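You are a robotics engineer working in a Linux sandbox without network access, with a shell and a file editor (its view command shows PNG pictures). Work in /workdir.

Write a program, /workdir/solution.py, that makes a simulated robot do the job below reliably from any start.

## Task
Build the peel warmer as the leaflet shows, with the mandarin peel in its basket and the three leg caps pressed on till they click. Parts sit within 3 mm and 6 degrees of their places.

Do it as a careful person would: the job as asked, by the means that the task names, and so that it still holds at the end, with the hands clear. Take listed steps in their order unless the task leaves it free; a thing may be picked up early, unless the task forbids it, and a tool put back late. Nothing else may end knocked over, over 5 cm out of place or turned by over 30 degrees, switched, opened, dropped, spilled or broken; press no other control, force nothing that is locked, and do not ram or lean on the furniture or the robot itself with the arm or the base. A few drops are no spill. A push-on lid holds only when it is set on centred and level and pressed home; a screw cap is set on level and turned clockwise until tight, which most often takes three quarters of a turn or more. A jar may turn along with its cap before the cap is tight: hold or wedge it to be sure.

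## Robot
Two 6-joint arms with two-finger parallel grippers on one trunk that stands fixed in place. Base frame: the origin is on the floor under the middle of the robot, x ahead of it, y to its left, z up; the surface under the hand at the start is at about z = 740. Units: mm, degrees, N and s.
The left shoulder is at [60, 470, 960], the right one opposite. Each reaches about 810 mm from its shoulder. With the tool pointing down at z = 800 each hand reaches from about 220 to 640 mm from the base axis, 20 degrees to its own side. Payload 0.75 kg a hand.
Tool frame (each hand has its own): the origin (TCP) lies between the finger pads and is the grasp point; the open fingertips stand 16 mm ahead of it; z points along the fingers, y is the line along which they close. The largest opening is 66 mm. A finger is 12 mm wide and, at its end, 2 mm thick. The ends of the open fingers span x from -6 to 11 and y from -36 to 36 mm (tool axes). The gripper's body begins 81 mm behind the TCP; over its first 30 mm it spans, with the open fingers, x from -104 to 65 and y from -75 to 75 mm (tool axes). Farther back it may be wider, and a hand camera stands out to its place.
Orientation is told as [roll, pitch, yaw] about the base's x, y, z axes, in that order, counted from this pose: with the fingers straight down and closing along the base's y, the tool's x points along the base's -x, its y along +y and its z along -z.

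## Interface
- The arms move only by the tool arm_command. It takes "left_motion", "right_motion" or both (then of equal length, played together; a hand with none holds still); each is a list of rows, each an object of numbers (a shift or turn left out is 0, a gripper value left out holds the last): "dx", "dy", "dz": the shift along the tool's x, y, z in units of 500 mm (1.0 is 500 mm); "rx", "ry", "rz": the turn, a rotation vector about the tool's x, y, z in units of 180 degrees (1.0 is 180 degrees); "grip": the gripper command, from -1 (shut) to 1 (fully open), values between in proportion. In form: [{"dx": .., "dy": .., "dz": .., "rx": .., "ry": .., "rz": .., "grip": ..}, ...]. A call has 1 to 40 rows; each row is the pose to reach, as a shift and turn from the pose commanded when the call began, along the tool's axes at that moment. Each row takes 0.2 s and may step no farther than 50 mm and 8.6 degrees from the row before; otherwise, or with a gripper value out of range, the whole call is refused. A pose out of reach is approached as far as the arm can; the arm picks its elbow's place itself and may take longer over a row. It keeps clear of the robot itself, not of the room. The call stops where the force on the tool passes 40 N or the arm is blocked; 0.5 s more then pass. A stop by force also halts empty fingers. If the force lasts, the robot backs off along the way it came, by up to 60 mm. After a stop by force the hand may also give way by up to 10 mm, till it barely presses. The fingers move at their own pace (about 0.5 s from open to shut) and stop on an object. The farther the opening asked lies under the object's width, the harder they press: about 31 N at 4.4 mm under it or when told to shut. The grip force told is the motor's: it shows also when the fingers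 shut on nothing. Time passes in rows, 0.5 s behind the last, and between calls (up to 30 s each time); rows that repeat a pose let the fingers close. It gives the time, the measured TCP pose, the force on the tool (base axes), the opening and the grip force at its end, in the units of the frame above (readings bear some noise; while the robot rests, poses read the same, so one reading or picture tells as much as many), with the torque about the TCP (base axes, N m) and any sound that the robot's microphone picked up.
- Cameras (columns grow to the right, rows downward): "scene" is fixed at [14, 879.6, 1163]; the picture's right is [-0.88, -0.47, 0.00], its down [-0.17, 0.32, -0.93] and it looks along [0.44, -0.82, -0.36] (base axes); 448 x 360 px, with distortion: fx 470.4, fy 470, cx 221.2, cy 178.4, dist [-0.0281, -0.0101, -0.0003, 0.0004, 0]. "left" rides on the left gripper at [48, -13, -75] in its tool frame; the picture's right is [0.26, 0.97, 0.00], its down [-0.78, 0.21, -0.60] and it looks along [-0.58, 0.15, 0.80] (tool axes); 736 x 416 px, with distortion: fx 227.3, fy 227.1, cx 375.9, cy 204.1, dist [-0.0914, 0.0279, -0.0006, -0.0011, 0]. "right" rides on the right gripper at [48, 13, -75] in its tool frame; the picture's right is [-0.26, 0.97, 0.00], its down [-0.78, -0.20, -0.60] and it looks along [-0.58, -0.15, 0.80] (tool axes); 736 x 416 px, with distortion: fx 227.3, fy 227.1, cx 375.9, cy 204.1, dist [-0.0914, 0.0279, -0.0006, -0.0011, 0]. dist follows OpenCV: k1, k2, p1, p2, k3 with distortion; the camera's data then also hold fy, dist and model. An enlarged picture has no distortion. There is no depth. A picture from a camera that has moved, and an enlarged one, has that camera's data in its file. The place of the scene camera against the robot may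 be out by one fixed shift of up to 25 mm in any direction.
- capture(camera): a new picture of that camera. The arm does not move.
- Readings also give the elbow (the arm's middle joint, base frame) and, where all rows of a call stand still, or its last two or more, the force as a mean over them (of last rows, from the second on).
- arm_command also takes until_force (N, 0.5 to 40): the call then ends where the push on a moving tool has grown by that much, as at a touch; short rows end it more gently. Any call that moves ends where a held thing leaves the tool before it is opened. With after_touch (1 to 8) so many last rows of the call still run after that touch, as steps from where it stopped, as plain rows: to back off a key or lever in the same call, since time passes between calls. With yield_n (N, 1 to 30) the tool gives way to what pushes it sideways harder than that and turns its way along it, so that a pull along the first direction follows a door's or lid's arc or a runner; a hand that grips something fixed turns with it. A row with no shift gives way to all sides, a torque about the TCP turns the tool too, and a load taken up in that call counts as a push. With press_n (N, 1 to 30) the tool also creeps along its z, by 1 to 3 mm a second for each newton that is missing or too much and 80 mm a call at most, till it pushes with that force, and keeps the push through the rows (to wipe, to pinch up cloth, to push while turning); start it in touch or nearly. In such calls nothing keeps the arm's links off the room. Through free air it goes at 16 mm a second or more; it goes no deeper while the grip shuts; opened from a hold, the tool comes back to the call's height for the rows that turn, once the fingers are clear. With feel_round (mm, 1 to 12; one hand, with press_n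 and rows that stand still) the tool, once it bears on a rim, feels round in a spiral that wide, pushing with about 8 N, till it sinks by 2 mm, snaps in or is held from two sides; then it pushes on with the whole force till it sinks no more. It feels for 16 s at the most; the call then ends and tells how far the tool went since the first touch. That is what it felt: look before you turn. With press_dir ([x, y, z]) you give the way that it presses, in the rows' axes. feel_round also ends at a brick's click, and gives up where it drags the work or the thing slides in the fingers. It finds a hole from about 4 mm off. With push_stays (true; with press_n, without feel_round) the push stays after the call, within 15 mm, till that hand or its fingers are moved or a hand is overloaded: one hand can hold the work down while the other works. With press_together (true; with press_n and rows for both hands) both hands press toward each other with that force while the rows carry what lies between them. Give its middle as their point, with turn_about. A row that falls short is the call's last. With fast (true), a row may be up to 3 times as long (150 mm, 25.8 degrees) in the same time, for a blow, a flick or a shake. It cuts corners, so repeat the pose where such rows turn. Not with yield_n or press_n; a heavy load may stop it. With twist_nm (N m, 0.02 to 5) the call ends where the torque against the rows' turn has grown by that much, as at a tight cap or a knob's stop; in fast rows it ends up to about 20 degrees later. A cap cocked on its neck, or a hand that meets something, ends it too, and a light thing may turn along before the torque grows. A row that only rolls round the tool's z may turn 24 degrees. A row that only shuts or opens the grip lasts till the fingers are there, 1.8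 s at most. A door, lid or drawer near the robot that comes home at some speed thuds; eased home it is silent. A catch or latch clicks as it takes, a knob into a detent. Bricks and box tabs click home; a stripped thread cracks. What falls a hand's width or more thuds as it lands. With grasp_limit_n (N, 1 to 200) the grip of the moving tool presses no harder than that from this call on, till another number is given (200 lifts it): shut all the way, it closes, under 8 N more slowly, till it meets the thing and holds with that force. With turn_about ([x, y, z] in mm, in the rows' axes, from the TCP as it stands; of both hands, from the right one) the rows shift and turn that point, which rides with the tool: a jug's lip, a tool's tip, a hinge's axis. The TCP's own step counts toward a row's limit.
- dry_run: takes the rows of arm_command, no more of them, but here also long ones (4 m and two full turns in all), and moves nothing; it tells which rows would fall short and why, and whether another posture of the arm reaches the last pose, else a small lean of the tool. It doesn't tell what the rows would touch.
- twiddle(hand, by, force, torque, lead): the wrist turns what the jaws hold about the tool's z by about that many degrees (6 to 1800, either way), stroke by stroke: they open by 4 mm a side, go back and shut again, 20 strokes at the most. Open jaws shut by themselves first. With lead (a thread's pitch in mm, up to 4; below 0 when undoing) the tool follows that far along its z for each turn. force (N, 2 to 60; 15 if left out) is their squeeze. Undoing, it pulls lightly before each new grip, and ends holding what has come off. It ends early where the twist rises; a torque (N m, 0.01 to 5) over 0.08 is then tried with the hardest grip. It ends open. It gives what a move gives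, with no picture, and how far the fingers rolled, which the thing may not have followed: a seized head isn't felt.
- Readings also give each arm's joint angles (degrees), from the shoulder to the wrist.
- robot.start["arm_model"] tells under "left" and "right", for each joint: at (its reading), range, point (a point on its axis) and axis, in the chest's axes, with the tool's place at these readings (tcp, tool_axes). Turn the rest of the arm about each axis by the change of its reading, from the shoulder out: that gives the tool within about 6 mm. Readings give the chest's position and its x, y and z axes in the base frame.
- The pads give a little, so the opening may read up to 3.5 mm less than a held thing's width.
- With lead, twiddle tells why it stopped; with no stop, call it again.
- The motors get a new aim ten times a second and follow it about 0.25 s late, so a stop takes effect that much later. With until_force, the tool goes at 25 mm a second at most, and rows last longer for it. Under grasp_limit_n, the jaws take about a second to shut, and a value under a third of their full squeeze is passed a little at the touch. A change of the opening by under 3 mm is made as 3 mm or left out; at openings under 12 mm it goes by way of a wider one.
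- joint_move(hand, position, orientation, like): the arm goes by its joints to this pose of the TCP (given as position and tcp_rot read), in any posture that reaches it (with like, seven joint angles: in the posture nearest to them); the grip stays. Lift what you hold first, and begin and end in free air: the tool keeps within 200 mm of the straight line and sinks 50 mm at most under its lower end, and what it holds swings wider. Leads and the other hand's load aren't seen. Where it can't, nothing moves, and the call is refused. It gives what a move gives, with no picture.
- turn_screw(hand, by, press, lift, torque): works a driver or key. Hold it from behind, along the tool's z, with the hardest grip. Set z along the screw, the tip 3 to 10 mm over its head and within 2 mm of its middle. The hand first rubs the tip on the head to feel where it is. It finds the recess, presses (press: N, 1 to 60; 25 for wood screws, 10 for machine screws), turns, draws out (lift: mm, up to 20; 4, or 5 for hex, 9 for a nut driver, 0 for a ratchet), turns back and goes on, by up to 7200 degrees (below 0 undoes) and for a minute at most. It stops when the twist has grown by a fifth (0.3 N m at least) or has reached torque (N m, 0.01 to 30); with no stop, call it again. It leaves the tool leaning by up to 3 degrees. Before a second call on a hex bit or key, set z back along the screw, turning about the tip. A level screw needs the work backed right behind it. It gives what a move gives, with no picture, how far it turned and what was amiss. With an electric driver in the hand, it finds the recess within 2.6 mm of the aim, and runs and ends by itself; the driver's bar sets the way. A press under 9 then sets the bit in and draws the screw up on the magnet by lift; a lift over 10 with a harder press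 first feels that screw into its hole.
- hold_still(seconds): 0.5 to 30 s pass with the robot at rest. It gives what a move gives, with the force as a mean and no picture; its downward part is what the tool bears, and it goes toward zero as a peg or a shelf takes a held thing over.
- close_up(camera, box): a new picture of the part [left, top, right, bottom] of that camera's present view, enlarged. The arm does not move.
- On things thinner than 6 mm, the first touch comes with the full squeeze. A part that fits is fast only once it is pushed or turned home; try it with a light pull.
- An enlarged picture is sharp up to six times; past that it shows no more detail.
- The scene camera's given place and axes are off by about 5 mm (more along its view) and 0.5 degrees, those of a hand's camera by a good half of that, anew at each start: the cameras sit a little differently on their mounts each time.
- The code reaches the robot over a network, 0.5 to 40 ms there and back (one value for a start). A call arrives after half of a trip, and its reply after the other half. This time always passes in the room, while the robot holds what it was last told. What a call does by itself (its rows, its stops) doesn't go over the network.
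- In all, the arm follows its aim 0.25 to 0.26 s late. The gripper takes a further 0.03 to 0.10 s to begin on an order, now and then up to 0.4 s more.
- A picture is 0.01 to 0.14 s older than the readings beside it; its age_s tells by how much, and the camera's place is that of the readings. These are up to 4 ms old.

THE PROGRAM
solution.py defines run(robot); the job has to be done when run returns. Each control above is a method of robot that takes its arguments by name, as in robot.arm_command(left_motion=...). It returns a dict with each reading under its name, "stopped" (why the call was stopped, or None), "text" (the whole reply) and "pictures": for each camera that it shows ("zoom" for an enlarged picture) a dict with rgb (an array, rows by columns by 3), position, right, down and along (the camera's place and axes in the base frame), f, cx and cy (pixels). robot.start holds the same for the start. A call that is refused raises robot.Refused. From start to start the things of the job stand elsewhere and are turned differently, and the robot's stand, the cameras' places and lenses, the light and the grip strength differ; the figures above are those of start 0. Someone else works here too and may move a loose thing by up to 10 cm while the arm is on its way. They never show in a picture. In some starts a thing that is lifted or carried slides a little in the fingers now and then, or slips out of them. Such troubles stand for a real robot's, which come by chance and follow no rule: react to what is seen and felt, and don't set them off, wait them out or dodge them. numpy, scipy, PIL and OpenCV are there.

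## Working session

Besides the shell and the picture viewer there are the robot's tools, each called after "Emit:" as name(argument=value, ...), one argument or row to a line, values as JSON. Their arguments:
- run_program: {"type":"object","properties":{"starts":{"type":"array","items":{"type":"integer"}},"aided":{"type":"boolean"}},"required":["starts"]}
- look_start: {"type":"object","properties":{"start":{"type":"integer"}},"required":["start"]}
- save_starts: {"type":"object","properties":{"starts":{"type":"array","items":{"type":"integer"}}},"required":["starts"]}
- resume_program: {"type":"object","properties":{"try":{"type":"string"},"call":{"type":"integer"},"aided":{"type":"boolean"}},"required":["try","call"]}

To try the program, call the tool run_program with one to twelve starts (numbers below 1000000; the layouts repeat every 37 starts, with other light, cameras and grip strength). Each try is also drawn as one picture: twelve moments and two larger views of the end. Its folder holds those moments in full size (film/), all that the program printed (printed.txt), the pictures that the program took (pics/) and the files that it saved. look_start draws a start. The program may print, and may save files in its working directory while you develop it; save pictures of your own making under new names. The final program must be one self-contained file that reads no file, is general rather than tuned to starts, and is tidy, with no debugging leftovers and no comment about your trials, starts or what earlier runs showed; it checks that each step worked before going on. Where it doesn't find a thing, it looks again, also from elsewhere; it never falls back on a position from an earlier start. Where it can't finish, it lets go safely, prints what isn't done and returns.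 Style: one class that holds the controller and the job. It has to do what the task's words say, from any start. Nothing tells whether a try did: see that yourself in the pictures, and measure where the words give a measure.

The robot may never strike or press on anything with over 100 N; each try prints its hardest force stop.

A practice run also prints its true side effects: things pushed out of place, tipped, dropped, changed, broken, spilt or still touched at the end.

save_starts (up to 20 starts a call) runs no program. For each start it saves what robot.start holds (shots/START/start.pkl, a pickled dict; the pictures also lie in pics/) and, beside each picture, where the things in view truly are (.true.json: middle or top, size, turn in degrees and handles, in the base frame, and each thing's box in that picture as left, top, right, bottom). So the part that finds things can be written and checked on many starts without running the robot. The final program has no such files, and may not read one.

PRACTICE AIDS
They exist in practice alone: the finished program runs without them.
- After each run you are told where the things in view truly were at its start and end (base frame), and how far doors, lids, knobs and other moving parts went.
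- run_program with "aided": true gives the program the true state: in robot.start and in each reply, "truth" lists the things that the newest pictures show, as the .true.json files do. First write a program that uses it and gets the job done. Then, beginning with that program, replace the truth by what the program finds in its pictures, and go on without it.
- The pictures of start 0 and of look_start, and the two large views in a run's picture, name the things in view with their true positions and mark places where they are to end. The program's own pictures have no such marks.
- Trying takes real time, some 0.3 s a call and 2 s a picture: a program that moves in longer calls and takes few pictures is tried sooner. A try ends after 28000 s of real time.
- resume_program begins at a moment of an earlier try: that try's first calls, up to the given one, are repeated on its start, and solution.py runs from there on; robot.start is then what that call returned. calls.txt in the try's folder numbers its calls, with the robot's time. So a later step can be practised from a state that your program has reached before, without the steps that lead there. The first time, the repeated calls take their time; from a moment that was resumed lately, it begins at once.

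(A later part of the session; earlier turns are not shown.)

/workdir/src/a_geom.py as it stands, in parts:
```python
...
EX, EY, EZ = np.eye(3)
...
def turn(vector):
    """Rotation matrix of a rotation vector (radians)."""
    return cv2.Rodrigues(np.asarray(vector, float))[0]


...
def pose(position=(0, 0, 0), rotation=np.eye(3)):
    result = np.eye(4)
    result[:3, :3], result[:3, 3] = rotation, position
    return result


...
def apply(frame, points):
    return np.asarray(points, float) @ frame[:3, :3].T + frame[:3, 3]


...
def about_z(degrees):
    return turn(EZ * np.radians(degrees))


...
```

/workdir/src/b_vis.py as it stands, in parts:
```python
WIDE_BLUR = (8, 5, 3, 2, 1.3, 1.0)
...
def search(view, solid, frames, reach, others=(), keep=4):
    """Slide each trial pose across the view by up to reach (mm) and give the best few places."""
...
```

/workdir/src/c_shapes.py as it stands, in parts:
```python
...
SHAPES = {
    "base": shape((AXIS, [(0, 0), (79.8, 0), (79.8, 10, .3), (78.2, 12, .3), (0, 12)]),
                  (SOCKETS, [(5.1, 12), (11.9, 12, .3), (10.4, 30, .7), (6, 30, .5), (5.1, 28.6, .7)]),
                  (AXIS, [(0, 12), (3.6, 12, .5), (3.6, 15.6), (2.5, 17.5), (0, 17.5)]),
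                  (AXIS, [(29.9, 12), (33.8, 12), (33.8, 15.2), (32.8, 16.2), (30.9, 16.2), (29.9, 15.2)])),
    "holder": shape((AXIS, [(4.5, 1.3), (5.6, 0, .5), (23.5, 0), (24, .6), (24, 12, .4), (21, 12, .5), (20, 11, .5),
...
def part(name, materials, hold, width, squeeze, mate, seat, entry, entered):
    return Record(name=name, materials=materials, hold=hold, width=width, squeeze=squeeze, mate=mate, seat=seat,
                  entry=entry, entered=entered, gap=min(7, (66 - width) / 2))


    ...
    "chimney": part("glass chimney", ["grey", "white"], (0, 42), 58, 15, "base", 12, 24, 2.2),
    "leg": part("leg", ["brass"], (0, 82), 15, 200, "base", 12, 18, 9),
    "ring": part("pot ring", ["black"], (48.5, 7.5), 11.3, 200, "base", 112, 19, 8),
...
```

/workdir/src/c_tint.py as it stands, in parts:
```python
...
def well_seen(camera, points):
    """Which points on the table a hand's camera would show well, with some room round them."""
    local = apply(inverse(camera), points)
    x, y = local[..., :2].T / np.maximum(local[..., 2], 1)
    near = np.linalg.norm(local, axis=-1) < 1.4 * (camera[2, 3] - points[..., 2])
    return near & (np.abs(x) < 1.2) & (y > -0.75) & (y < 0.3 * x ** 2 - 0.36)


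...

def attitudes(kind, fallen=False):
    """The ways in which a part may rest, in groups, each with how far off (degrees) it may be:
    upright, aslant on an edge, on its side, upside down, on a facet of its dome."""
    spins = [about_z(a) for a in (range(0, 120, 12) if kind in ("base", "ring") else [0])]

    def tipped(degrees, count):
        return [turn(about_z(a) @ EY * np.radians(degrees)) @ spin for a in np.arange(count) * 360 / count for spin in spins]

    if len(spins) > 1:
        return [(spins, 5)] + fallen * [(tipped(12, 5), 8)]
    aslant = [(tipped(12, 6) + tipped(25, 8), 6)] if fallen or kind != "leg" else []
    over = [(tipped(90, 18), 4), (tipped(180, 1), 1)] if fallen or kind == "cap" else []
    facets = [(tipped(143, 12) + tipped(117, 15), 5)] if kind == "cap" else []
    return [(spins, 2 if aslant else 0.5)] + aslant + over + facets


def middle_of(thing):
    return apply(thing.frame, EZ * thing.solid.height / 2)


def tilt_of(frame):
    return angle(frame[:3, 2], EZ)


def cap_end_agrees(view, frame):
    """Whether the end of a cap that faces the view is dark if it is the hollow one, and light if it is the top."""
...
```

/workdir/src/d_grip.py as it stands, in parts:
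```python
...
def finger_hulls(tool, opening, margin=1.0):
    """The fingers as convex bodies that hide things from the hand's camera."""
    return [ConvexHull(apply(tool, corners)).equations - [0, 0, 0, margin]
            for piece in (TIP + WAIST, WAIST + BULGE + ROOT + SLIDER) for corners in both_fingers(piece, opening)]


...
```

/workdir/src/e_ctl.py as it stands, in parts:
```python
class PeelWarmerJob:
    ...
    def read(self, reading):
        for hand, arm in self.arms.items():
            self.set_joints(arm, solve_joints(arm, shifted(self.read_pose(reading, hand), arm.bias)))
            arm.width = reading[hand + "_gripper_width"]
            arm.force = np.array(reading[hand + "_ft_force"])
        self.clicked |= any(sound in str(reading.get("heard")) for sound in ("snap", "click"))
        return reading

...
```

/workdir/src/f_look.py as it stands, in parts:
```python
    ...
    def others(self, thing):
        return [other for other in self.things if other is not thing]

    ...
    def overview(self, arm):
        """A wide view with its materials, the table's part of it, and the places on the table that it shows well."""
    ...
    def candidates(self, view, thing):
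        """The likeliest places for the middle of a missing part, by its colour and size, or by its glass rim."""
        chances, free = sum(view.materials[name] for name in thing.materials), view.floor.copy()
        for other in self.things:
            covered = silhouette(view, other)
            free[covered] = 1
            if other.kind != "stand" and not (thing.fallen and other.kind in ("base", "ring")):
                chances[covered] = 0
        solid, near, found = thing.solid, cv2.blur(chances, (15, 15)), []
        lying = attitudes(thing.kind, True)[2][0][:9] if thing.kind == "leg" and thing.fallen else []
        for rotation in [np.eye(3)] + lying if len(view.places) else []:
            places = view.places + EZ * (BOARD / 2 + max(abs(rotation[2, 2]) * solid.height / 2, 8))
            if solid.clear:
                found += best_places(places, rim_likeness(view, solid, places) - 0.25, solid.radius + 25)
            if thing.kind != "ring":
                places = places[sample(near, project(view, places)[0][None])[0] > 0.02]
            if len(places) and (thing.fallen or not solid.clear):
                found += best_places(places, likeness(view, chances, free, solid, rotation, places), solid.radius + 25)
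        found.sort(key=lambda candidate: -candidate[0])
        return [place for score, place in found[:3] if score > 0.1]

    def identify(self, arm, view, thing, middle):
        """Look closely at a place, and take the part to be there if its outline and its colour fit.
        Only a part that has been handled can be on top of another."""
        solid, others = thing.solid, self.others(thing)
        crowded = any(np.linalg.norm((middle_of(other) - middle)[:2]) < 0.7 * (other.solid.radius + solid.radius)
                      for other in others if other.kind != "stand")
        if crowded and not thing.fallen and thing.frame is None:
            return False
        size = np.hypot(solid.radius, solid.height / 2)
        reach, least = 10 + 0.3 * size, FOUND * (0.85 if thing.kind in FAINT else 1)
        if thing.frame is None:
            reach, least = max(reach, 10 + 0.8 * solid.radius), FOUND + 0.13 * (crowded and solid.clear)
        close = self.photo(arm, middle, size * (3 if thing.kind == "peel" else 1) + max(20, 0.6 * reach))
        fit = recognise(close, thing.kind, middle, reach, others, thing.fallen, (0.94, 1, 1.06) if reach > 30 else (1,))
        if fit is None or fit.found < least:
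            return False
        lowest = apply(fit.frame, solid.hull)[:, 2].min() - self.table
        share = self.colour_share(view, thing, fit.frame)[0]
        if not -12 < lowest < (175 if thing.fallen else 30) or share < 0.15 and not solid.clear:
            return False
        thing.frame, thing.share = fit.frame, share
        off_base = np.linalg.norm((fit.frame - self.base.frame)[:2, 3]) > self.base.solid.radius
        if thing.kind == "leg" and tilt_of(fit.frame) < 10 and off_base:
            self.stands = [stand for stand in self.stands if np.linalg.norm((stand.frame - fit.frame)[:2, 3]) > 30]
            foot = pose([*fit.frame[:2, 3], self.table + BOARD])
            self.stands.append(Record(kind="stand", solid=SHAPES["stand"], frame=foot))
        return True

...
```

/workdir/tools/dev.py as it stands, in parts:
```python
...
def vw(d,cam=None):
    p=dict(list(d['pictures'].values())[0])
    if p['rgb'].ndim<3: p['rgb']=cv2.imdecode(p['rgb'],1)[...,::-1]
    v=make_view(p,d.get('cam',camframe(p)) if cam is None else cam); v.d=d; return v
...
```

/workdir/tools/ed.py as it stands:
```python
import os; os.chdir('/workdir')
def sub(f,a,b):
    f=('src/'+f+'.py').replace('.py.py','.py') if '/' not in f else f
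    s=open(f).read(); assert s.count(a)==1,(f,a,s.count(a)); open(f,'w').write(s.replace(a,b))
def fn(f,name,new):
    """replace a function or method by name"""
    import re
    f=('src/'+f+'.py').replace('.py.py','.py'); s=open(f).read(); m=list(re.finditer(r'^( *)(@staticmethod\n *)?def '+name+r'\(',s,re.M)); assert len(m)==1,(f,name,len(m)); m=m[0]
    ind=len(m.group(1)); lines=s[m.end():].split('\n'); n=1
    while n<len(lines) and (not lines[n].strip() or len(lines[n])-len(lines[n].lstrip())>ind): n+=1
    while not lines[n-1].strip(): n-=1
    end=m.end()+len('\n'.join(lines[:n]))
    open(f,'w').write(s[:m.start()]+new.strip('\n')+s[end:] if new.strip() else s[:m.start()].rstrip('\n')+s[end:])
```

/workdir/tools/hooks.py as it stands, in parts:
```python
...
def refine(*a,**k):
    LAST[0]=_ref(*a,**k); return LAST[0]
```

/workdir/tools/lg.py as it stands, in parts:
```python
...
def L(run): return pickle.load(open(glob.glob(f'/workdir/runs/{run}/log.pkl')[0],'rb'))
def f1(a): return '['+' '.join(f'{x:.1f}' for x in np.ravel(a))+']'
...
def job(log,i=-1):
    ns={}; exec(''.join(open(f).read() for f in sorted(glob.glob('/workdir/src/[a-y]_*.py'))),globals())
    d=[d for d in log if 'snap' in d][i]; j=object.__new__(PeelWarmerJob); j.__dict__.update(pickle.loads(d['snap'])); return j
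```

View /workdir/scratch/o.png

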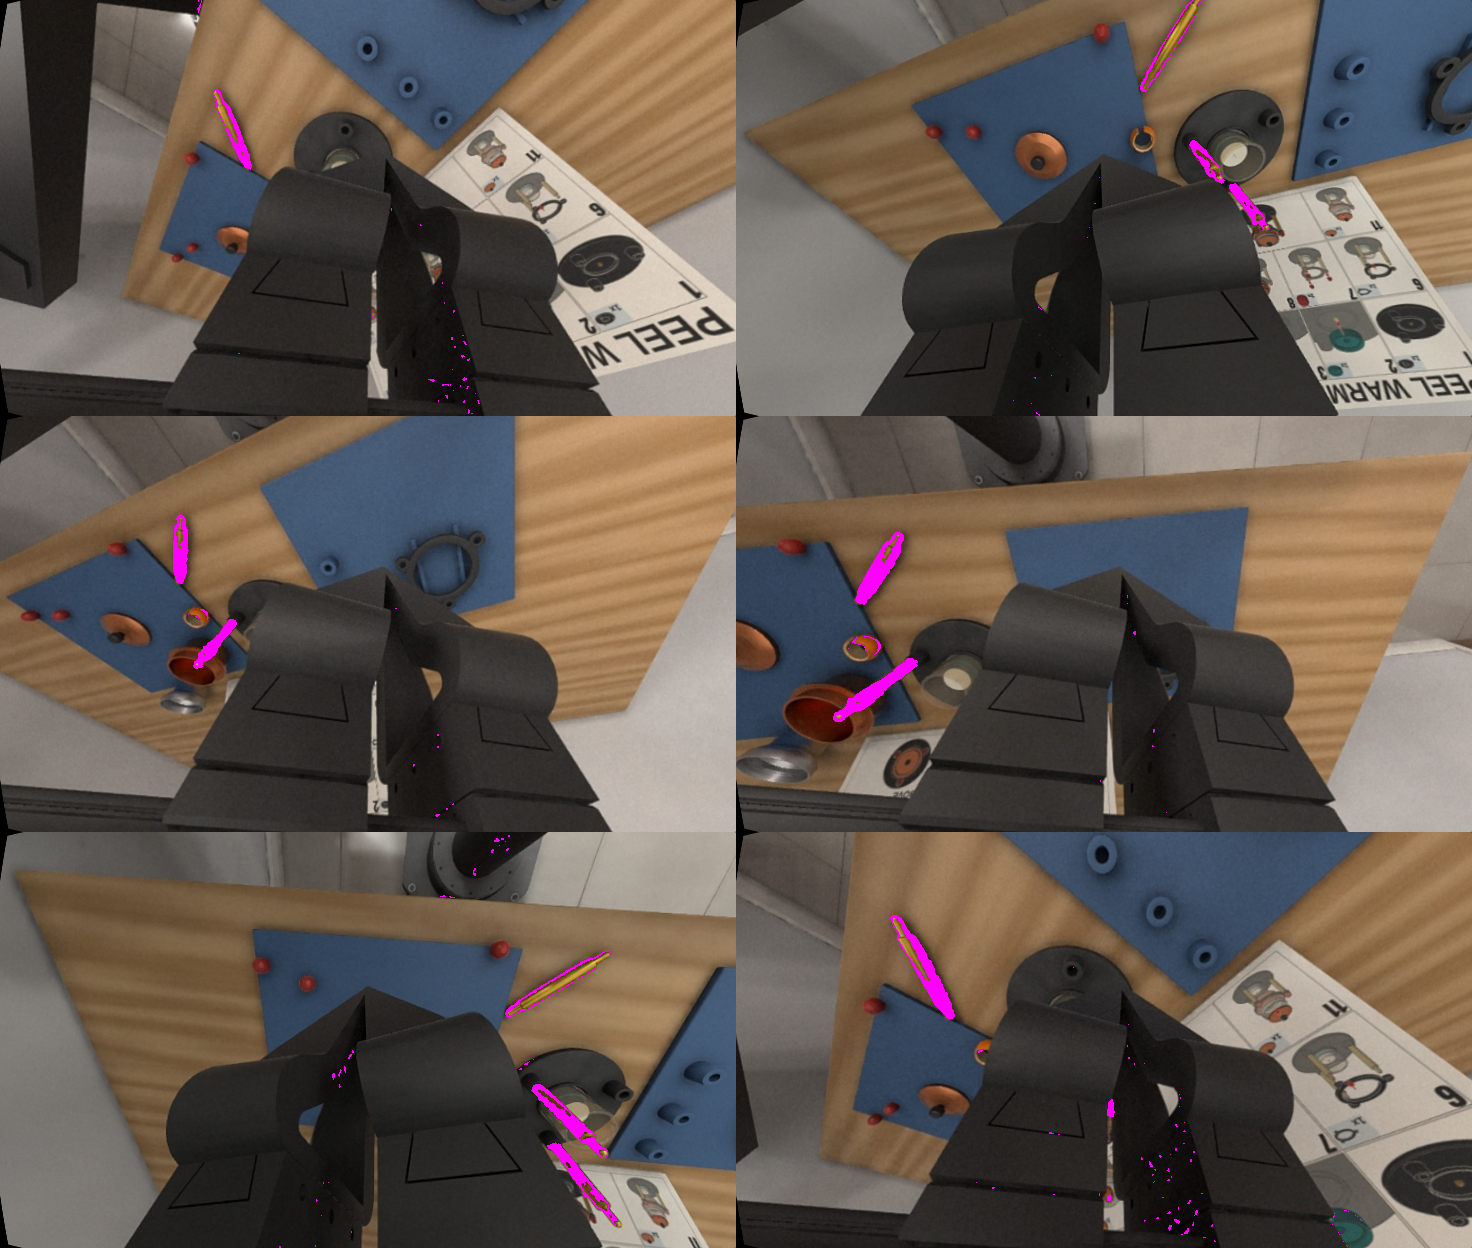

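```bash
cd /workdir && cat > scratch/e1.py <<'E'
exec(open('/workdir/tools/ed.py').read())
sub('d_grip','part("leg", ["brass"]','part("leg", ["brass", "orange"]')
fn('c_tint','attitudes','''
def attitudes(kind, fallen=False):
    """The ways in which a part may rest, in groups, each with how far off (degrees) it may be:
    upright, aslant on an edge, on its side, upside down, on a facet of its dome."""
    spins = [about_z(a) for a in (range(0, 120, 12) if kind in ("base", "ring") else [0])]

    def tipped(degrees, count):
        return [turn(about_z(360 * k / count) @ EY * np.radians(degrees)) @ spin
                for k in range(count) for spin in spins]

    if len(spins) > 1:
        return [(spins, 5)] + fallen * [(tipped(12, 5), 8)]
    if kind == "leg":
        lying = tipped(90, 72)
        return [(spins, 0.5)] + fallen * [(lying[:36], 3), (lying[36:], 3)]
    over = [(tipped(90, 18), 4), (tipped(180, 1), 1)] if fallen or kind == "cap" else []
    facets = [(tipped(143, 12) + tipped(117, 15), 5)] if kind == "cap" else []
    return [(spins, 2), (tipped(12, 6) + tipped(25, 8), 6)] + over + facets
''')
fn('c_tint','recognise','''
def recognise(view, kind, middle, reach, others=(), fallen=False, depths=(1,), heights=(0, np.inf)):
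    """The best fit of a part that has its middle seen near a point and rests, in any way, between two heights."""
    solid, eye, fits = SHAPES[kind], view.frame[:3, 3], []
    for rotations, slack in attitudes(kind, fallen):
        trials = [pose(eye + (middle - eye) * depth - rotation[:, 2] * solid.height / 2, rotation)
                  for rotation in rotations for depth in depths]
        for trial in search(view, solid, trials, reach, others, keep=3):
            fit = refine([view], solid, trial, (6, slack), others, WIDE_BLUR)
            doubtful = kind == "cap" and not cap_end_agrees(view, fit.frame)
            fit.merit = fit.found * fit.count ** 0.3 * (0.7 if doubtful else 1)
            if heights[0] < apply(fit.frame, solid.hull)[:, 2].min() < heights[1]:
                fits.append(fit)
    return max(fits, key=lambda fit: fit.merit, default=None)
''')
sub('f_look','attitudes(thing.kind, True)[2][0][:9] if','attitudes(thing.kind, True)[1][0][::2] if')
E
python scratch/e1.py; cat > scratch/q1.py <<'E'
exec(open('/workdir/tools/lg.py').read())
log=L('033_start36'); j=job(log,1)
mid=np.array([329.,-48,745]); leg=[t for t in j.parts if t.kind=='leg' and t.home is None][0]; leg.frame=None; leg.fallen=True
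n=0
for i,d in enumerate(log):
    if i>500 and d['call']=='capture' and well_seen(d['cam'],mid) and n<14:
        n+=1; v=vw(d); v.q=d['q']; arm=j.arms[d['h']]; j.photo=lambda a:v; t=time.time(); j.overview(arm)
        print(i,[f1(c[:2]-mid[:2]) for c in j.candidates(v,leg)],round(time.time()-t,1))
for i,d in enumerate(log):
    if i>500 and 'rec' in d and np.linalg.norm(d['rec'][1]-mid)<22:
        v=vw(d); v.fingers=finger_hulls(d['tool'],d['op']); t=time.time()
        f=recognise(v,'leg',d['rec'][1],28,j.others(leg),True,heights=(j.table-12,j.table+175))
        print(i,d['h'],d['stack'][-1],f1(d['rec'][1]-mid),f and (f1(apply(f.frame,EZ*59.5)-mid),np.round(f.frame[:3,2],2),round(f.found,2),round(f.count)),round(time.time()-t,1))
E
python scratch/q1.py | cut -c1-170
```

```text
535 ['[11.0 0.0]', '[3.0 12.0]', '[27.0 -28.0]'] 0.1
584 ['[-5.0 -4.0]', '[-1.0 4.0]', '[-5.0 4.0]'] 0.1
618 ['[11.0 4.0]', '[11.0 8.0]', '[7.0 0.0]'] 0.1
634 ['[7.0 -8.0]', '[3.0 -4.0]', '[27.0 -40.0]'] 0.1
637 ['[7.0 -12.0]', '[15.0 -24.0]', '[-9.0 0.0]'] 0.1
640 ['[3.0 -4.0]', '[-1.0 8.0]', '[19.0 -32.0]'] 0.1
656 ['[-5.0 16.0]', '[7.0 -8.0]', '[-13.0 12.0]'] 0.1
665 ['[3.0 -4.0]', '[3.0 -4.0]', '[27.0 -36.0]'] 0.1
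677 ['[11.0 0.0]', '[-1.0 12.0]', '[27.0 -28.0]'] 0.1
688 ['[7.0 -8.0]', '[11.0 -20.0]', '[-9.0 12.0]'] 0.1
696 ['[3.0 8.0]', '[7.0 -8.0]', '[-9.0 28.0]'] 0.1
723 ['[7.0 -12.0]', '[3.0 0.0]', '[19.0 -36.0]'] 0.1
745 ['[3.0 -8.0]', '[3.0 -8.0]', '[31.0 -32.0]'] 0.1
750 ['[11.0 -12.0]', '[31.0 -40.0]', '[-1.0 12.0]'] 0.1Traceback (most recent call last):
  File "/workdir/scratch/e1.py", line 2, in <module>
    sub('d_grip','part("leg", ["brass"]','part("leg", ["brass", "orange"]')
    ~~~^^^^^^^^^^^^^^^^^^^^^^^^^^^^^^^^^^^^^^^^^^^^^^^^^^^^^^^^^^^^^^^^^^^^
  File "<string>", line 4, in sub
AssertionError: ('src/d_grip.py', 'part("leg", ["brass"]', 0)
Traceback (most recent call last):
  File "/workdir/scratch/q1.py", line 12, in <module>
    f=recognise(v,'leg',d['rec'][1],28,j.others(leg),True,heights=(j.table-12,j.table+175))
TypeError: recognise() got an unexpected keyword argument 'heights'
```

```bash
cd /workdir && grep -n '"brass"' src/*.py; sed -i "s/sub('d_grip','part/sub('c_shapes','part/" scratch/e1.py; python scratch/e1.py; sed -i 's/leg.fallen=True$/leg.fallen=True; leg.materials=PARTS["leg"].materials/' scratch/q1.py; python scratch/q1.py | cut -c1-170
```

```text
src/c_shapes.py:46:    "leg": part("leg", ["brass"], (0, 82), 15, 200, "base", 12, 18, 9),
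src/c_tint.py:10:    "brass": ((0.2, 0.2, -0.6), (0.6, 0.14, 0.3)),
535 ['[7.0 0.0]', '[11.0 0.0]', '[7.0 -4.0]'] 0.1
584 ['[-1.0 0.0]', '[-5.0 4.0]', '[3.0 -8.0]'] 0.1
618 ['[7.0 4.0]', '[11.0 4.0]', '[7.0 -4.0]'] 0.1
634 ['[3.0 0.0]', '[7.0 -4.0]', '[3.0 -4.0]'] 0.1
637 ['[-1.0 0.0]', '[3.0 -4.0]', '[-1.0 0.0]'] 0.1
640 ['[7.0 -8.0]', '[-1.0 0.0]', '[-1.0 8.0]'] 0.1
656 ['[-5.0 8.0]', '[-5.0 0.0]', '[7.0 -8.0]'] 0.1
665 ['[7.0 -4.0]', '[3.0 -4.0]', '[7.0 -8.0]'] 0.1
677 ['[7.0 0.0]', '[11.0 0.0]', '[-1.0 12.0]'] 0.1
688 ['[3.0 -4.0]', '[7.0 -8.0]', '[11.0 -20.0]'] 0.1
696 ['[-1.0 8.0]', '[-1.0 8.0]', '[7.0 -8.0]'] 0.1
723 ['[-1.0 0.0]', '[11.0 -12.0]', '[-1.0 4.0]'] 0.1
745 ['[-1.0 0.0]', '[-5.0 0.0]', '[3.0 0.0]'] 0.1
750 ['[3.0 0.0]', '[-1.0 0.0]', '[3.0 0.0]'] 0.1
522 right survey [7.0 0.0 4.6] ('[2.7 -0.3 1.6]', array([-0.66,  0.75, -0.01]), np.float64(0.54), 83) 0.7
529 right survey [3.0 -4.0 4.6] ('[1.0 -2.1 3.2]', array([-0.66,  0.75, -0.01]), np.float64(0.72), 121) 0.8
536 left survey [11.0 0.0 4.6] ('[2.9 2.4 0.9]', array([-0.66,  0.75,  0.01]), np.float64(0.73), 120) 0.8
537 left survey [3.0 12.0 4.6] ('[2.8 4.1 2.8]', array([-0.66,  0.75,  0.02]), np.float64(0.72), 118) 0.8
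554 left survey [11.0 4.0 4.6] ('[3.3 2.6 0.1]', array([-0.66,  0.75,  0.01]), np.float64(0.73), 127) 0.8
555 left survey [7.0 12.0 4.6] ('[4.1 5.4 2.8]', array([-0.66,  0.76,  0.02]), np.float64(0.7), 125) 0.8
585 right survey [-1.0 4.0 4.6] ('[1.8 -2.3 4.5]', array([-0.66,  0.75, -0.01]), np.float64(0.74), 92) 0.8
586 right survey [-5.0 -4.0 4.6] ('[1.7 -2.8 5.3]', array([-0.66,  0.75, -0.02]), np.float64(0.72), 92) 0.8
587 right survey [-5.0 4.0 4.6] ('[1.7 -3.2 5.8]', array([-0.66,  0.75, -0.02]), np.float64(0.72), 92) 0.9
619 left survey [11.0 4.0 4.6] ('[2.8 2.2 -0.2]', array([-0.66,  0.75,  0.01]), np.float64(0.73), 111) 0.8
620 left survey [11.0 4.0 4.6] ('[2.7 2.2 -0.2]', array([-0.66,  0.75,  0.01]), np.float64(0.73), 111) 0.8
621 left survey [7.0 0.0 4.6] ('[2.7 2.0 -0.3]', array([-0.66,  0.75,  0.  ]), np.float64(0.74), 111) 0.9
632 right survey [7.0 -12.0 4.6] ('[1.0 -2.7 2.5]', array([-0.66,  0.75, -0.01]), np.float64(0.69), 70) 0.7
635 right inspect [-2.3 -2.5 2.4] ('[2.6 1.0 1.8]', array([-0.66,  0.75, -0.03]), np.float64(0.76), 130) 0.9
638 right inspect [-2.3 -2.5 2.4] ('[1.8 -0.2 2.0]', array([-0.64,  0.77, -0.02]), np.float64(0.48), 132) 0.9
641 right survey [3.0 -4.0 4.6] ('[2.5 0.6 1.2]', array([-0.67,  0.75, -0.01]), np.float64(0.62), 140) 0.9
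657 right survey [-5.0 16.0 4.6] ('[1.9 1.3 4.5]', array([-0.67,  0.74,  0.01]), np.float64(0.49), 126) 0.9
659 right survey [-9.0 8.0 4.6] ('[1.9 1.3 4.4]', array([-0.67,  0.74,  0.02]), np.float64(0.51), 126) 0.9
667 right survey [3.0 -4.0 4.6] ('[4.4 0.4 -2.3]', array([-0.66,  0.75, -0.02]), np.float64(0.6), 97) 0.8
668 right survey [11.0 -8.0 4.6] ('[6.0 -0.1 -7.0]', array([-0.66,  0.75, -0.03]), np.float64(0.61), 98) 0.8
678 left survey [3.0 0.0 4.6] ('[4.1 4.8 3.2]', array([-0.64,  0.77,  0.01]), np.float64(0.44), 119) 0.8
679 left survey [-1.0 12.0 4.6] ('[3.7 7.7 7.9]', array([-0.64,  0.77,  0.02]), np.float64(0.41), 119) 0.8
685 right survey [7.0 -12.0 4.6] ('[3.2 -1.4 1.7]', array([-0.66,  0.75, -0.02]), np.float64(0.56), 85) 0.7
689 right survey [7.0 -8.0 4.6] ('[2.0 1.1 1.3]', array([-0.68,  0.73,  0.02]), np.float64(0.58), 139) 0.9
691 right survey [-9.0 12.0 4.6] ('[0.5 -3.5 7.6]', array([-0.65,  0.76, -0.03]), np.float64(0.64), 138) 0.9
697 left survey [3.0 8.0 4.6] ('[2.4 3.5 3.4]', array([-0.66,  0.75,  0.01]), np.float64(0.72), 121) 0.8
698 left survey [7.0 -8.0 4.6] ('[3.4 0.9 0.5]', array([-0.67,  0.74,  0.  ]), np.float64(0.74), 123) 0.8
710 right survey [3.0 -8.0 4.6] ('[3.4 -4.0 5.4]', array([-0.67,  0.75,  0.01]), np.float64(0.47), 95) 0.7
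711 right survey [7.0 -12.0 4.6] ('[3.1 -2.8 3.1]', array([-0.67,  0.75, -0.01]), np.float64(0.55), 97) 0.7
715 right survey [7.0 -12.0 4.6] ('[4.9 -6.3 5.4]', array([-0.66,  0.75, -0.02]), np.float64(0.53), 85) 0.6
716 right survey [7.0 -4.0 4.6] ('[3.7 -2.8 1.9]', array([-0.66,  0.75, -0.01]), np.float64(0.55), 88) 0.6
724 right survey [7.0 -12.0 4.6] ('[1.9 -1.7 2.3]', array([-0.67,  0.75, -0.01]), np.float64(0.66), 125) 0.8
726 right survey [-1.0 4.0 4.6] ('[2.1 -2.7 3.5]', array([-0.66,  0.75, -0.01]), np.float64(0.68), 127) 0.8
746 right survey [3.0 -8.0 4.6] ('[1.7 0.0 1.9]', array([-0.66,  0.75, -0.01]), np.float64(0.68), 109) 0.7
747 right survey [3.0 -8.0 4.6] ('[1.7 -0.1 2.0]', array([-0.66,  0.75, -0.01]), np.float64(0.68), 109) 0.7
751 right survey [7.0 -8.0 4.6] ('[3.3 1.6 0.0]', array([-0.66,  0.75, -0.02]), np.float64(0.59), 131) 0.8
753 right survey [-1.0 12.0 4.6] ('[3.8 1.7 -1.8]', array([-0.67,  0.75, -0.01]), np.float64(0.6), 131) 0.9
756 right survey [7.0 -12.0 4.6] ('[2.2 0.5 0.5]', array([-0.67,  0.74,  0.  ]), np.float64(0.63), 125) 0.8
758 right survey [-5.0 12.0 4.6] ('[2.7 -1.3 3.3]', array([-0.67,  0.75, -0.01]), np.float64(0.6), 127) 0.8
763 left survey [19.0 -8.0 4.6] ('[2.3 2.2 -0.5]', array([-0.68,  0.73, -0.01]), np.float64(0.58), 48) 0.6
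764 left survey [7.0 20.0 4.6] ('[3.1 4.3 2.1]', array([-0.66,  0.75,  0.02]), np.float64(0.71), 50) 0.6
785 right survey [-1.0 -8.0 4.6] ('[2.9 -5.4 5.2]', array([-0.66,  0.75, -0.02]), np.float64(0.53), 60) 0.6
794 right survey [7.0 -12.0 4.6] ('[1.1 -0.9 1.8]', array([-0.66,  0.75, -0.01]), np.float64(0.75), 121) 0.8
797 right inspect [-0.3 1.1 -1.4] ('[3.3 2.1 -0.8]', array([-0.69,  0.72,  0.01]), np.float64(0.4), 144) 0.8
801 right inspect [-0.3 1.1 -1.4] ('[4.6 0.8 -1.4]', array([-0.67,  0.75, -0.01]), np.float64(0.62), 135) 0.9
804 right survey [-1.0 0.0 4.6] ('[2.7 -0.9 3.0]', array([-0.67,  0.75, -0.01]), np.float64(0.61), 127) 0.8
805 right survey [-1.0 0.0 4.6] ('[2.6 -0.8 2.8]', array([-0.67,  0.75, -0.01]), np.float64(0.61), 127) 0.8
810 left survey [-1.0 16.0 4.6] ('[6.0 10.0 9.8]', array([ 0.64, -0.77, -0.01]), np.float64(0.44), 98) 0.7
811 left survey [11.0 0.0 4.6] ('[3.4 1.2 -0.8]', array([ 0.68, -0.73,  0.01]), np.float64(0.48), 105) 0.7
816 right survey [-5.0 4.0 4.6] ('[2.0 -2.5 6.2]', array([-0.66,  0.75, -0.01]), np.float64(0.7), 103) 0.8
817 right survey [3.0 -8.0 4.6] ('[2.0 0.2 2.5]', array([-0.66,  0.75, -0.01]), np.float64(0.75), 105) 0.8
845 right survey [7.0 -12.0 4.6] ('[3.0 -2.3 3.1]', array([-0.67,  0.75, -0.01]), np.float64(0.67), 125) 0.8
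846 right survey [11.0 -16.0 4.6] ('[3.1 -2.1 2.9]', array([-0.67,  0.75, -0.01]), np.float64(0.68), 125) 0.8
864 left survey [11.0 0.0 4.6] ('[4.1 3.0 2.4]', array([ 0.64, -0.77,  0.  ]), np.float64(0.42), 133) 0.8
865 left survey [7.0 0.0 4.6] ('[3.7 3.7 1.8]', array([-0.64,  0.77,  0.  ]), np.float64(0.41), 128) 0.8
878 right survey [7.0 -8.0 4.6] ('[3.0 0.3 2.2]', array([-0.66,  0.75, -0.02]), np.float64(0.72), 125) 0.8
879 right survey [7.0 -12.0 4.6] ('[2.8 -0.0 2.9]', array([-0.66,  0.75, -0.03]), np.float64(0.72), 125) 0.8
883 right survey [11.0 -16.0 4.6] ('[2.1 0.7 -0.1]', array([-0.67,  0.74,  0.01]), np.float64(0.66), 126) 0.8
885 right survey [-5.0 12.0 4.6] ('[2.7 -1.4 3.1]', array([-0.66,  0.75, -0.02]), np.float64(0.62), 124) 0.8
900 right survey [3.0 -4.0 4.6] ('[2.7 0.7 1.4]', array([-0.67,  0.75, -0.01]), np.float64(0.63), 140) 0.9
901 right survey [7.0 -8.0 4.6] ('[2.8 0.9 1.1]', array([-0.67,  0.75, -0.01]), np.float64(0.63), 140) 0.9
913 right survey [-9.0 0.0 4.6] ('[-0.5 -5.1 6.6]', array([-0.68,  0.73,  0.01]), np.float64(0.55), 104) 0.7
951 right survey [7.0 -4.0 4.6] ('[3.4 -0.6 1.8]', array([-0.67,  0.74, -0.01]), np.float64(0.62), 112) 0.7
952 right survey [-1.0 12.0 4.6] ('[2.5 0.5 -0.5]', array([-0.67,  0.74,  0.01]), np.float64(0.67), 116) 0.8
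957 right survey [-5.0 -12.0 4.6] ('[3.5 1.2 -0.3]', array([-0.67,  0.75, -0.01]), np.float64(0.55), 144) 0.9
958 right survey [-17.0 8.0 4.6] ('[-0.9 2.7 20.5]', array([ 0.67, -0.74,  0.  ]), np.float64(0.39), 161) 0.9
967 right survey [7.0 -8.0 4.6] ('[3.1 0.2 2.2]', array([-0.66,  0.75, -0.02]), np.float64(0.71), 125) 0.8
968 right survey [7.0 -12.0 4.6] ('[2.8 -0.2 3.1]', array([-0.66,  0.75, -0.03]), np.float64(0.71), 125) 0.8
972 right survey [7.0 -4.0 4.6] ('[3.4 -0.5 1.5]', array([-0.67,  0.74, -0.01]), np.float64(0.62), 118) 0.7
973 right survey [-1.0 12.0 4.6] ('[2.6 0.3 -0.5]', array([-0.67,  0.74,  0.01]), np.float64(0.67), 118) 0.8
987 right survey [3.0 -4.0 4.6] ('[3.6 -1.1 3.1]', array([-0.66,  0.75, -0.01]), np.float64(0.65), 138) 0.8
988 right survey [-1.0 0.0 4.6] ('[3.4 0.2 1.2]', array([-0.66,  0.75, -0.01]), np.float64(0.66), 138) 0.8
992 right survey [7.0 -4.0 4.6] ('[3.2 -0.5 1.6]', array([-0.67,  0.74, -0.01]), np.float64(0.62), 118) 0.8
993 right survey [-1.0 12.0 4.6] ('[2.5 0.3 -0.4]', array([-0.67,  0.74,  0.01]), np.float64(0.66), 120) 0.8
1001 right survey [11.0 -12.0 4.6] ('[5.7 2.0 -1.5]', array([-0.66,  0.75, -0.01]), np.float64(0.67), 137) 0.9
1002 right survey [7.0 -12.0 4.6] ('[4.7 1.8 -0.2]', array([-0.66,  0.75, -0.01]), np.float64(0.68), 137) 0.9
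1003 right survey [-13.0 12.0 4.6] ('[-2.5 -0.7 10.6]', array([-0.65,  0.76, -0.04]), np.float64(0.49), 135) 0.9
1006 right survey [-5.0 4.0 4.6] ('[2.2 1.2 1.0]', array([-0.67,  0.74, -0.01]), np.float64(0.68), 124) 0.9
1030 left survey [7.0 0.0 4.6] ('[4.1 3.2 3.1]', array([ 0.63, -0.77, -0.  ]), np.float64(0.39), 141) 0.8
1031 left survey [7.0 0.0 4.6] ('[3.4 1.1 0.9]', array([ 0.67, -0.74, -0.  ]), np.float64(0.53), 138) 0.8
1037 right survey [11.0 -16.0 4.6] ('[2.5 0.1 -0.7]', array([-0.67,  0.75, -0.  ]), np.float64(0.58), 82) 0.7
1041 right survey [7.0 -8.0 4.6] ('[2.0 1.0 1.0]', array([-0.66,  0.75, -0.01]), np.float64(0.76), 140) 0.9
1042 right survey [7.0 -16.0 4.6] ('[1.9 0.9 1.1]', array([-0.66,  0.75, -0.01]), np.float64(0.73), 140) 0.9
1043 right survey [-13.0 12.0 4.6] ('[-0.1 -4.7 9.0]', array([-0.65,  0.76, -0.04]), np.float64(0.63), 138) 0.8
1057 right survey [3.0 -8.0 4.6] ('[2.1 -2.8 3.2]', array([-0.66,  0.75, -0.01]), np.float64(0.64), 125) 0.8
1059 right survey [-5.0 8.0 4.6] ('[2.2 -3.6 4.2]', array([-0.66,  0.75, -0.02]), np.float64(0.64), 129) 0.8
1093 right survey [3.0 -8.0 4.6] ('[1.8 0.1 2.0]', array([-0.66,  0.75, -0.01]), np.float64(0.67), 109) 0.7
1094 right survey [3.0 -8.0 4.6] ('[1.8 0.0 2.0]', array([-0.66,  0.75, -0.01]), np.float64(0.68), 109) 0.7
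1098 right survey [7.0 -4.0 4.6] ('[3.6 -0.9 0.8]', array([ 0.68, -0.73,  0.01]), np.float64(0.47), 137) 0.9
1099 right survey [-1.0 12.0 4.6] ('[1.4 -0.0 -2.9]', array([ 0.7 , -0.72, -0.01]), np.float64(0.36), 139) 0.9
1103 right survey [7.0 -12.0 4.6] ('[2.1 0.5 0.3]', array([-0.67,  0.74,  0.  ]), np.float64(0.63), 127) 0.8
1104 right survey [11.0 -16.0 4.6] ('[2.3 0.3 0.6]', array([-0.67,  0.74,  0.  ]), np.float64(0.66), 131) 0.8
1125 right survey [7.0 -12.0 4.6] ('[1.6 -1.8 2.4]', array([-0.67,  0.74, -0.01]), np.float64(0.65), 125) 0.8
1127 right survey [-5.0 8.0 4.6] ('[2.0 -4.0 4.4]', array([-0.66,  0.75, -0.01]), np.float64(0.62), 125) 0.8
1131 left survey [11.0 4.0 4.6] ('[3.6 2.8 0.3]', array([-0.66,  0.75,  0.01]), np.float64(0.73), 125) 0.8
1132 left survey [11.0 8.0 4.6] ('[3.8 3.6 1.1]', array([-0.66,  0.75,  0.01]), np.float64(0.72), 125) 0.8
1133 left survey [11.0 0.0 4.6] ('[3.4 1.8 -0.6]', array([-0.67,  0.75,  0.  ]), np.float64(0.72), 125) 0.8
1145 left survey [11.0 4.0 4.6] ('[3.9 3.0 1.5]', array([-0.68,  0.73, -0.03]), np.float64(0.76), 106) 0.8
1146 left survey [11.0 4.0 4.6] ('[3.9 3.0 1.5]', array([-0.68,  0.73, -0.03]), np.float64(0.77), 106) 0.8
1151 right survey [3.0 -12.0 4.6] ('[3.5 -4.7 3.7]', array([ 0.65, -0.76,  0.01]), np.float64(0.44), 62) 0.6
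1163 right survey [7.0 -12.0 4.6] ('[2.0 0.4 0.3]', array([-0.67,  0.74,  0.  ]), np.float64(0.67), 126) 0.8
1173 right survey [-5.0 0.0 4.6] ('[1.4 -3.4 5.8]', array([-0.66,  0.75, -0.02]), np.float64(0.58), 92) 0.8
1174 right survey [-1.0 4.0 4.6] ('[1.6 -2.2 4.4]', array([-0.66,  0.75, -0.02]), np.float64(0.74), 92) 0.8
1175 right survey [-5.0 4.0 4.6] ('[1.6 -3.3 5.8]', array([-0.66,  0.75, -0.02]), np.float64(0.71), 92) 0.8
1181 left survey [15.0 0.0 4.6] ('[2.8 3.7 1.4]', array([-0.66,  0.75,  0.01]), np.float64(0.68), 30) 0.6
1210 right survey [-1.0 -4.0 4.6] ('[0.8 -4.9 4.7]', array([-0.66,  0.76, -0.02]), np.float64(0.66), 102) 0.7
1214 right survey [7.0 -4.0 4.6] ('[4.5 -1.6 2.7]', array([ 0.66, -0.75,  0.  ]), np.float64(0.47), 116) 0.8
1222 right survey [7.0 -8.0 4.6] ('[4.0 -0.3 1.2]', array([ 0.66, -0.75,  0.01]), np.float64(0.5), 124) 0.8
1223 right survey [3.0 0.0 4.6] ('[3.1 0.7 1.1]', array([-0.66,  0.75, -0.02]), np.float64(0.73), 127) 0.8
1228 right survey [11.0 -16.0 4.6] ('[2.0 1.5 -1.7]', array([-0.67,  0.74,  0.  ]), np.float64(0.58), 69) 0.7
1232 right survey [-5.0 -4.0 4.6] ('[1.5 -2.6 5.1]', array([-0.66,  0.75, -0.02]), np.float64(0.73), 93) 0.8
1233 right survey [-1.0 4.0 4.6] ('[1.5 -2.3 4.5]', array([-0.66,  0.75, -0.02]), np.float64(0.76), 94) 0.8
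1234 right survey [-5.0 4.0 4.6] ('[1.4 -3.0 5.5]', array([-0.66,  0.75, -0.02]), np.float64(0.73), 93) 0.8
1243 left survey [15.0 0.0 4.6] ('[3.5 -2.2 -2.6]', array([-0.66,  0.75,  0.01]), np.float64(0.66), 29) 0.7
1245 left survey [7.0 0.0 4.6] ('[1.3 3.9 1.2]', array([-0.69,  0.72, -0.02]), np.float64(0.64), 28) 1.0
1280 right survey [7.0 -12.0 4.6] ('[2.1 -0.1 1.7]', array([-0.67,  0.75, -0.01]), np.float64(0.65), 129) 0.8
1281 right survey [11.0 -16.0 4.6] ('[1.8 1.0 0.0]', array([-0.67,  0.74,  0.01]), np.float64(0.64), 127) 0.8
1298 left survey [11.0 0.0 4.6] ('[3.2 0.1 -2.4]', array([-0.67,  0.74, -0.02]), np.float64(0.7), 132) 0.9
1299 left survey [7.0 0.0 4.6] ('[3.2 0.3 -1.9]', array([-0.67,  0.74, -0.01]), np.float64(0.7), 132) 0.9
1310 left survey [-5.0 16.0 4.6] ('[5.9 11.4 13.0]', array([ 0.66, -0.75, -0.01]), np.float64(0.48), 89) 0.8
1312 left survey [3.0 0.0 4.6] ('[2.9 1.9 0.4]', array([-0.67,  0.75,  0.  ]), np.float64(0.73), 85) 0.7
1341 right survey [11.0 0.0 4.6] ('[3.0 1.1 -0.3]', array([-0.67,  0.74, -0.  ]), np.float64(0.64), 86) 0.7
```

```bash
cd /workdir && cat tools/snap.py; cat > scratch/e1.py <<'E'
exec(open('/workdir/tools/ed.py').read())
sub('c_tint','''        lying = tipped(90, 72)
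        return [(spins, 0.5)] + fallen * [(lying[:36], 3), (lying[36:], 3)]
''','''        return [(spins, 0.5)] + fallen * [(tipped(90, 72), 3)]
''')
sub('f_look','attitudes(thing.kind, True)[1][0][::2] if','attitudes(thing.kind, True)[1][0][:36:2] if')
fn('c_tint','recognise','''
def recognise(view, kind, middle, reach, others=(), fallen=False, depths=(1,), heights=(0, np.inf)):
    """The best fit of a part that has its middle seen near a point and rests, in any way, between two heights."""
    solid, eye, fits = SHAPES[kind], view.frame[:3, 3], []
    end_for_end = pose(solid.height * EZ, turn(np.pi * EY))
    for rotations, slack in attitudes(kind, fallen):
        trials = [pose(eye + (middle - eye) * depth - rotation[:, 2] * solid.height / 2, rotation)
                  for rotation in rotations for depth in depths]
        for trial in search(view, solid, trials, reach, others, keep=3):
            fits.append(refine([view], solid, trial, (6, slack), others, WIDE_BLUR))
            if kind == "leg" and tilt_of(trial) > 45:
                fits.append(refine([view], solid, fits[-1].frame @ end_for_end, (6, slack), others, WIDE_BLUR))

    def merit(fit):
        return fit.found * fit.count ** 0.3 * (0.7 if kind == "cap" and not cap_end_agrees(view, fit.frame) else 1)

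    resting = [fit for fit in fits if heights[0] < apply(fit.frame, solid.hull)[:, 2].min() < heights[1]]
    return max(resting, key=merit, default=None)
''')
E
python scratch/e1.py; cat > scratch/q1.py <<'E'
exec(open('/workdir/tools/lg.py').read())
log=L('033_start36'); j=job(log,1)
mid=np.array([329.,-48,745]); leg=[t for t in j.parts if t.kind=='leg' and t.home is None][0]; leg.frame=None; leg.fallen=True
R=[]
for i,d in enumerate(log):
    if i>500 and 'rec' in d and np.linalg.norm(d['rec'][1]-mid)<22:
        v=vw(d); v.fingers=finger_hulls(d['tool'],d['op']); t=time.time()
        f=recognise(v,'leg',d['rec'][1],28,j.others(leg),True,heights=(j.table-12,j.table+175))
        R.append(f.found)
        if f.frame[0,2]>0 or f.found<.5: print(i,d['h'],d['stack'][-1],f1(d['rec'][1]-mid),f and (f1(apply(f.frame,EZ*59.5)-mid),np.round(f.frame[:3,2],2),round(f.found,2),round(f.count)),round(time.time()-t,1))
print(len(R),np.percentile(R,[10,50,90]))
E
python scratch/q1.py | cut -c1-170
```

```text
# snap.py run index out : embeds the i-th snapshot of a run for a resumed development try
import sys,base64,zlib
exec(open('/workdir/tools/lg.py').read())
d=[d for d in L(sys.argv[1]) if 'snap' in d][int(sys.argv[2])]
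open(sys.argv[3],'w').write(f'''
import base64,zlib,pickle
def thaw(robot):
    j=object.__new__(PeelWarmerJob); j.robot=robot; j.clicked=False; j.setbacks=(RuntimeError,); j.sightings=[]
    j.__dict__.update(pickle.loads(zlib.decompress(base64.b64decode({base64.b64encode(zlib.compress(d['snap']))!r})))); j.read(robot.start); return j
''')
638 right inspect [-2.3 -2.5 2.4] ('[3.9 0.2 0.7]', array([ 0.65, -0.76,  0.02]), np.float64(0.62), 128) 0.9
657 right survey [-5.0 16.0 4.6] ('[2.6 1.0 -1.8]', array([ 0.67, -0.74, -0.02]), np.float64(0.59), 114) 0.8
659 right survey [-9.0 8.0 4.6] ('[2.6 1.0 -1.9]', array([ 0.68, -0.73, -0.03]), np.float64(0.57), 114) 0.8
668 right survey [11.0 -8.0 4.6] ('[5.9 -0.6 -4.2]', array([ 0.67, -0.74,  0.02]), np.float64(0.59), 103) 0.8
679 left survey [-1.0 12.0 4.6] ('[3.7 7.7 7.9]', array([-0.64,  0.77,  0.02]), np.float64(0.41), 119) 0.8
810 left survey [-1.0 16.0 4.6] ('[6.0 10.0 9.8]', array([ 0.64, -0.77, -0.01]), np.float64(0.44), 98) 0.6
811 left survey [11.0 0.0 4.6] ('[3.4 0.9 -0.9]', array([ 0.68, -0.74,  0.01]), np.float64(0.55), 106) 0.7
865 left survey [7.0 0.0 4.6] ('[3.7 3.7 1.8]', array([-0.64,  0.77,  0.  ]), np.float64(0.41), 128) 0.7
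958 right survey [-17.0 8.0 4.6] ('[-0.7 1.1 14.5]', array([-0.66,  0.75, -0.03]), np.float64(0.41), 144) 0.9
1003 right survey [-13.0 12.0 4.6] ('[-2.5 -0.7 10.6]', array([-0.65,  0.76, -0.04]), np.float64(0.49), 135) 1.0
1151 right survey [3.0 -12.0 4.6] ('[3.5 -5.4 4.5]', array([ 0.66, -0.75,  0.01]), np.float64(0.45), 62) 0.5
1310 left survey [-5.0 16.0 4.6] ('[5.8 11.8 13.3]', array([ 0.66, -0.75, -0.01]), np.float64(0.49), 88) 0.8
122 [0.55 0.68 0.75]
```

```bash
cd /workdir && cat > scratch/e1.py <<'E'
exec(open('/workdir/tools/ed.py').read())
sub('c_tint','''            if kind == "leg" and tilt_of(trial) > 45:
''','''            for _ in range(3 if kind == "leg" and tilt_of(trial) > 45 else 0):
''')
E
python scratch/e1.py; python scratch/q1.py | cut -c1-170
```

```text
679 left survey [-1.0 12.0 4.6] ('[3.7 7.7 7.9]', array([-0.64,  0.77,  0.02]), np.float64(0.41), 119) 1.0
810 left survey [-1.0 16.0 4.6] ('[5.9 6.4 5.8]', array([ 0.62, -0.78, -0.03]), np.float64(0.48), 101) 0.8
958 right survey [-17.0 8.0 4.6] ('[2.9 1.0 3.1]', array([ 0.68, -0.73, -0.02]), np.float64(0.42), 151) 1.1
1310 left survey [-5.0 16.0 4.6] ('[5.9 11.6 13.2]', array([ 0.66, -0.75, -0.01]), np.float64(0.5), 88) 0.9
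122 [0.6  0.7  0.76]
```

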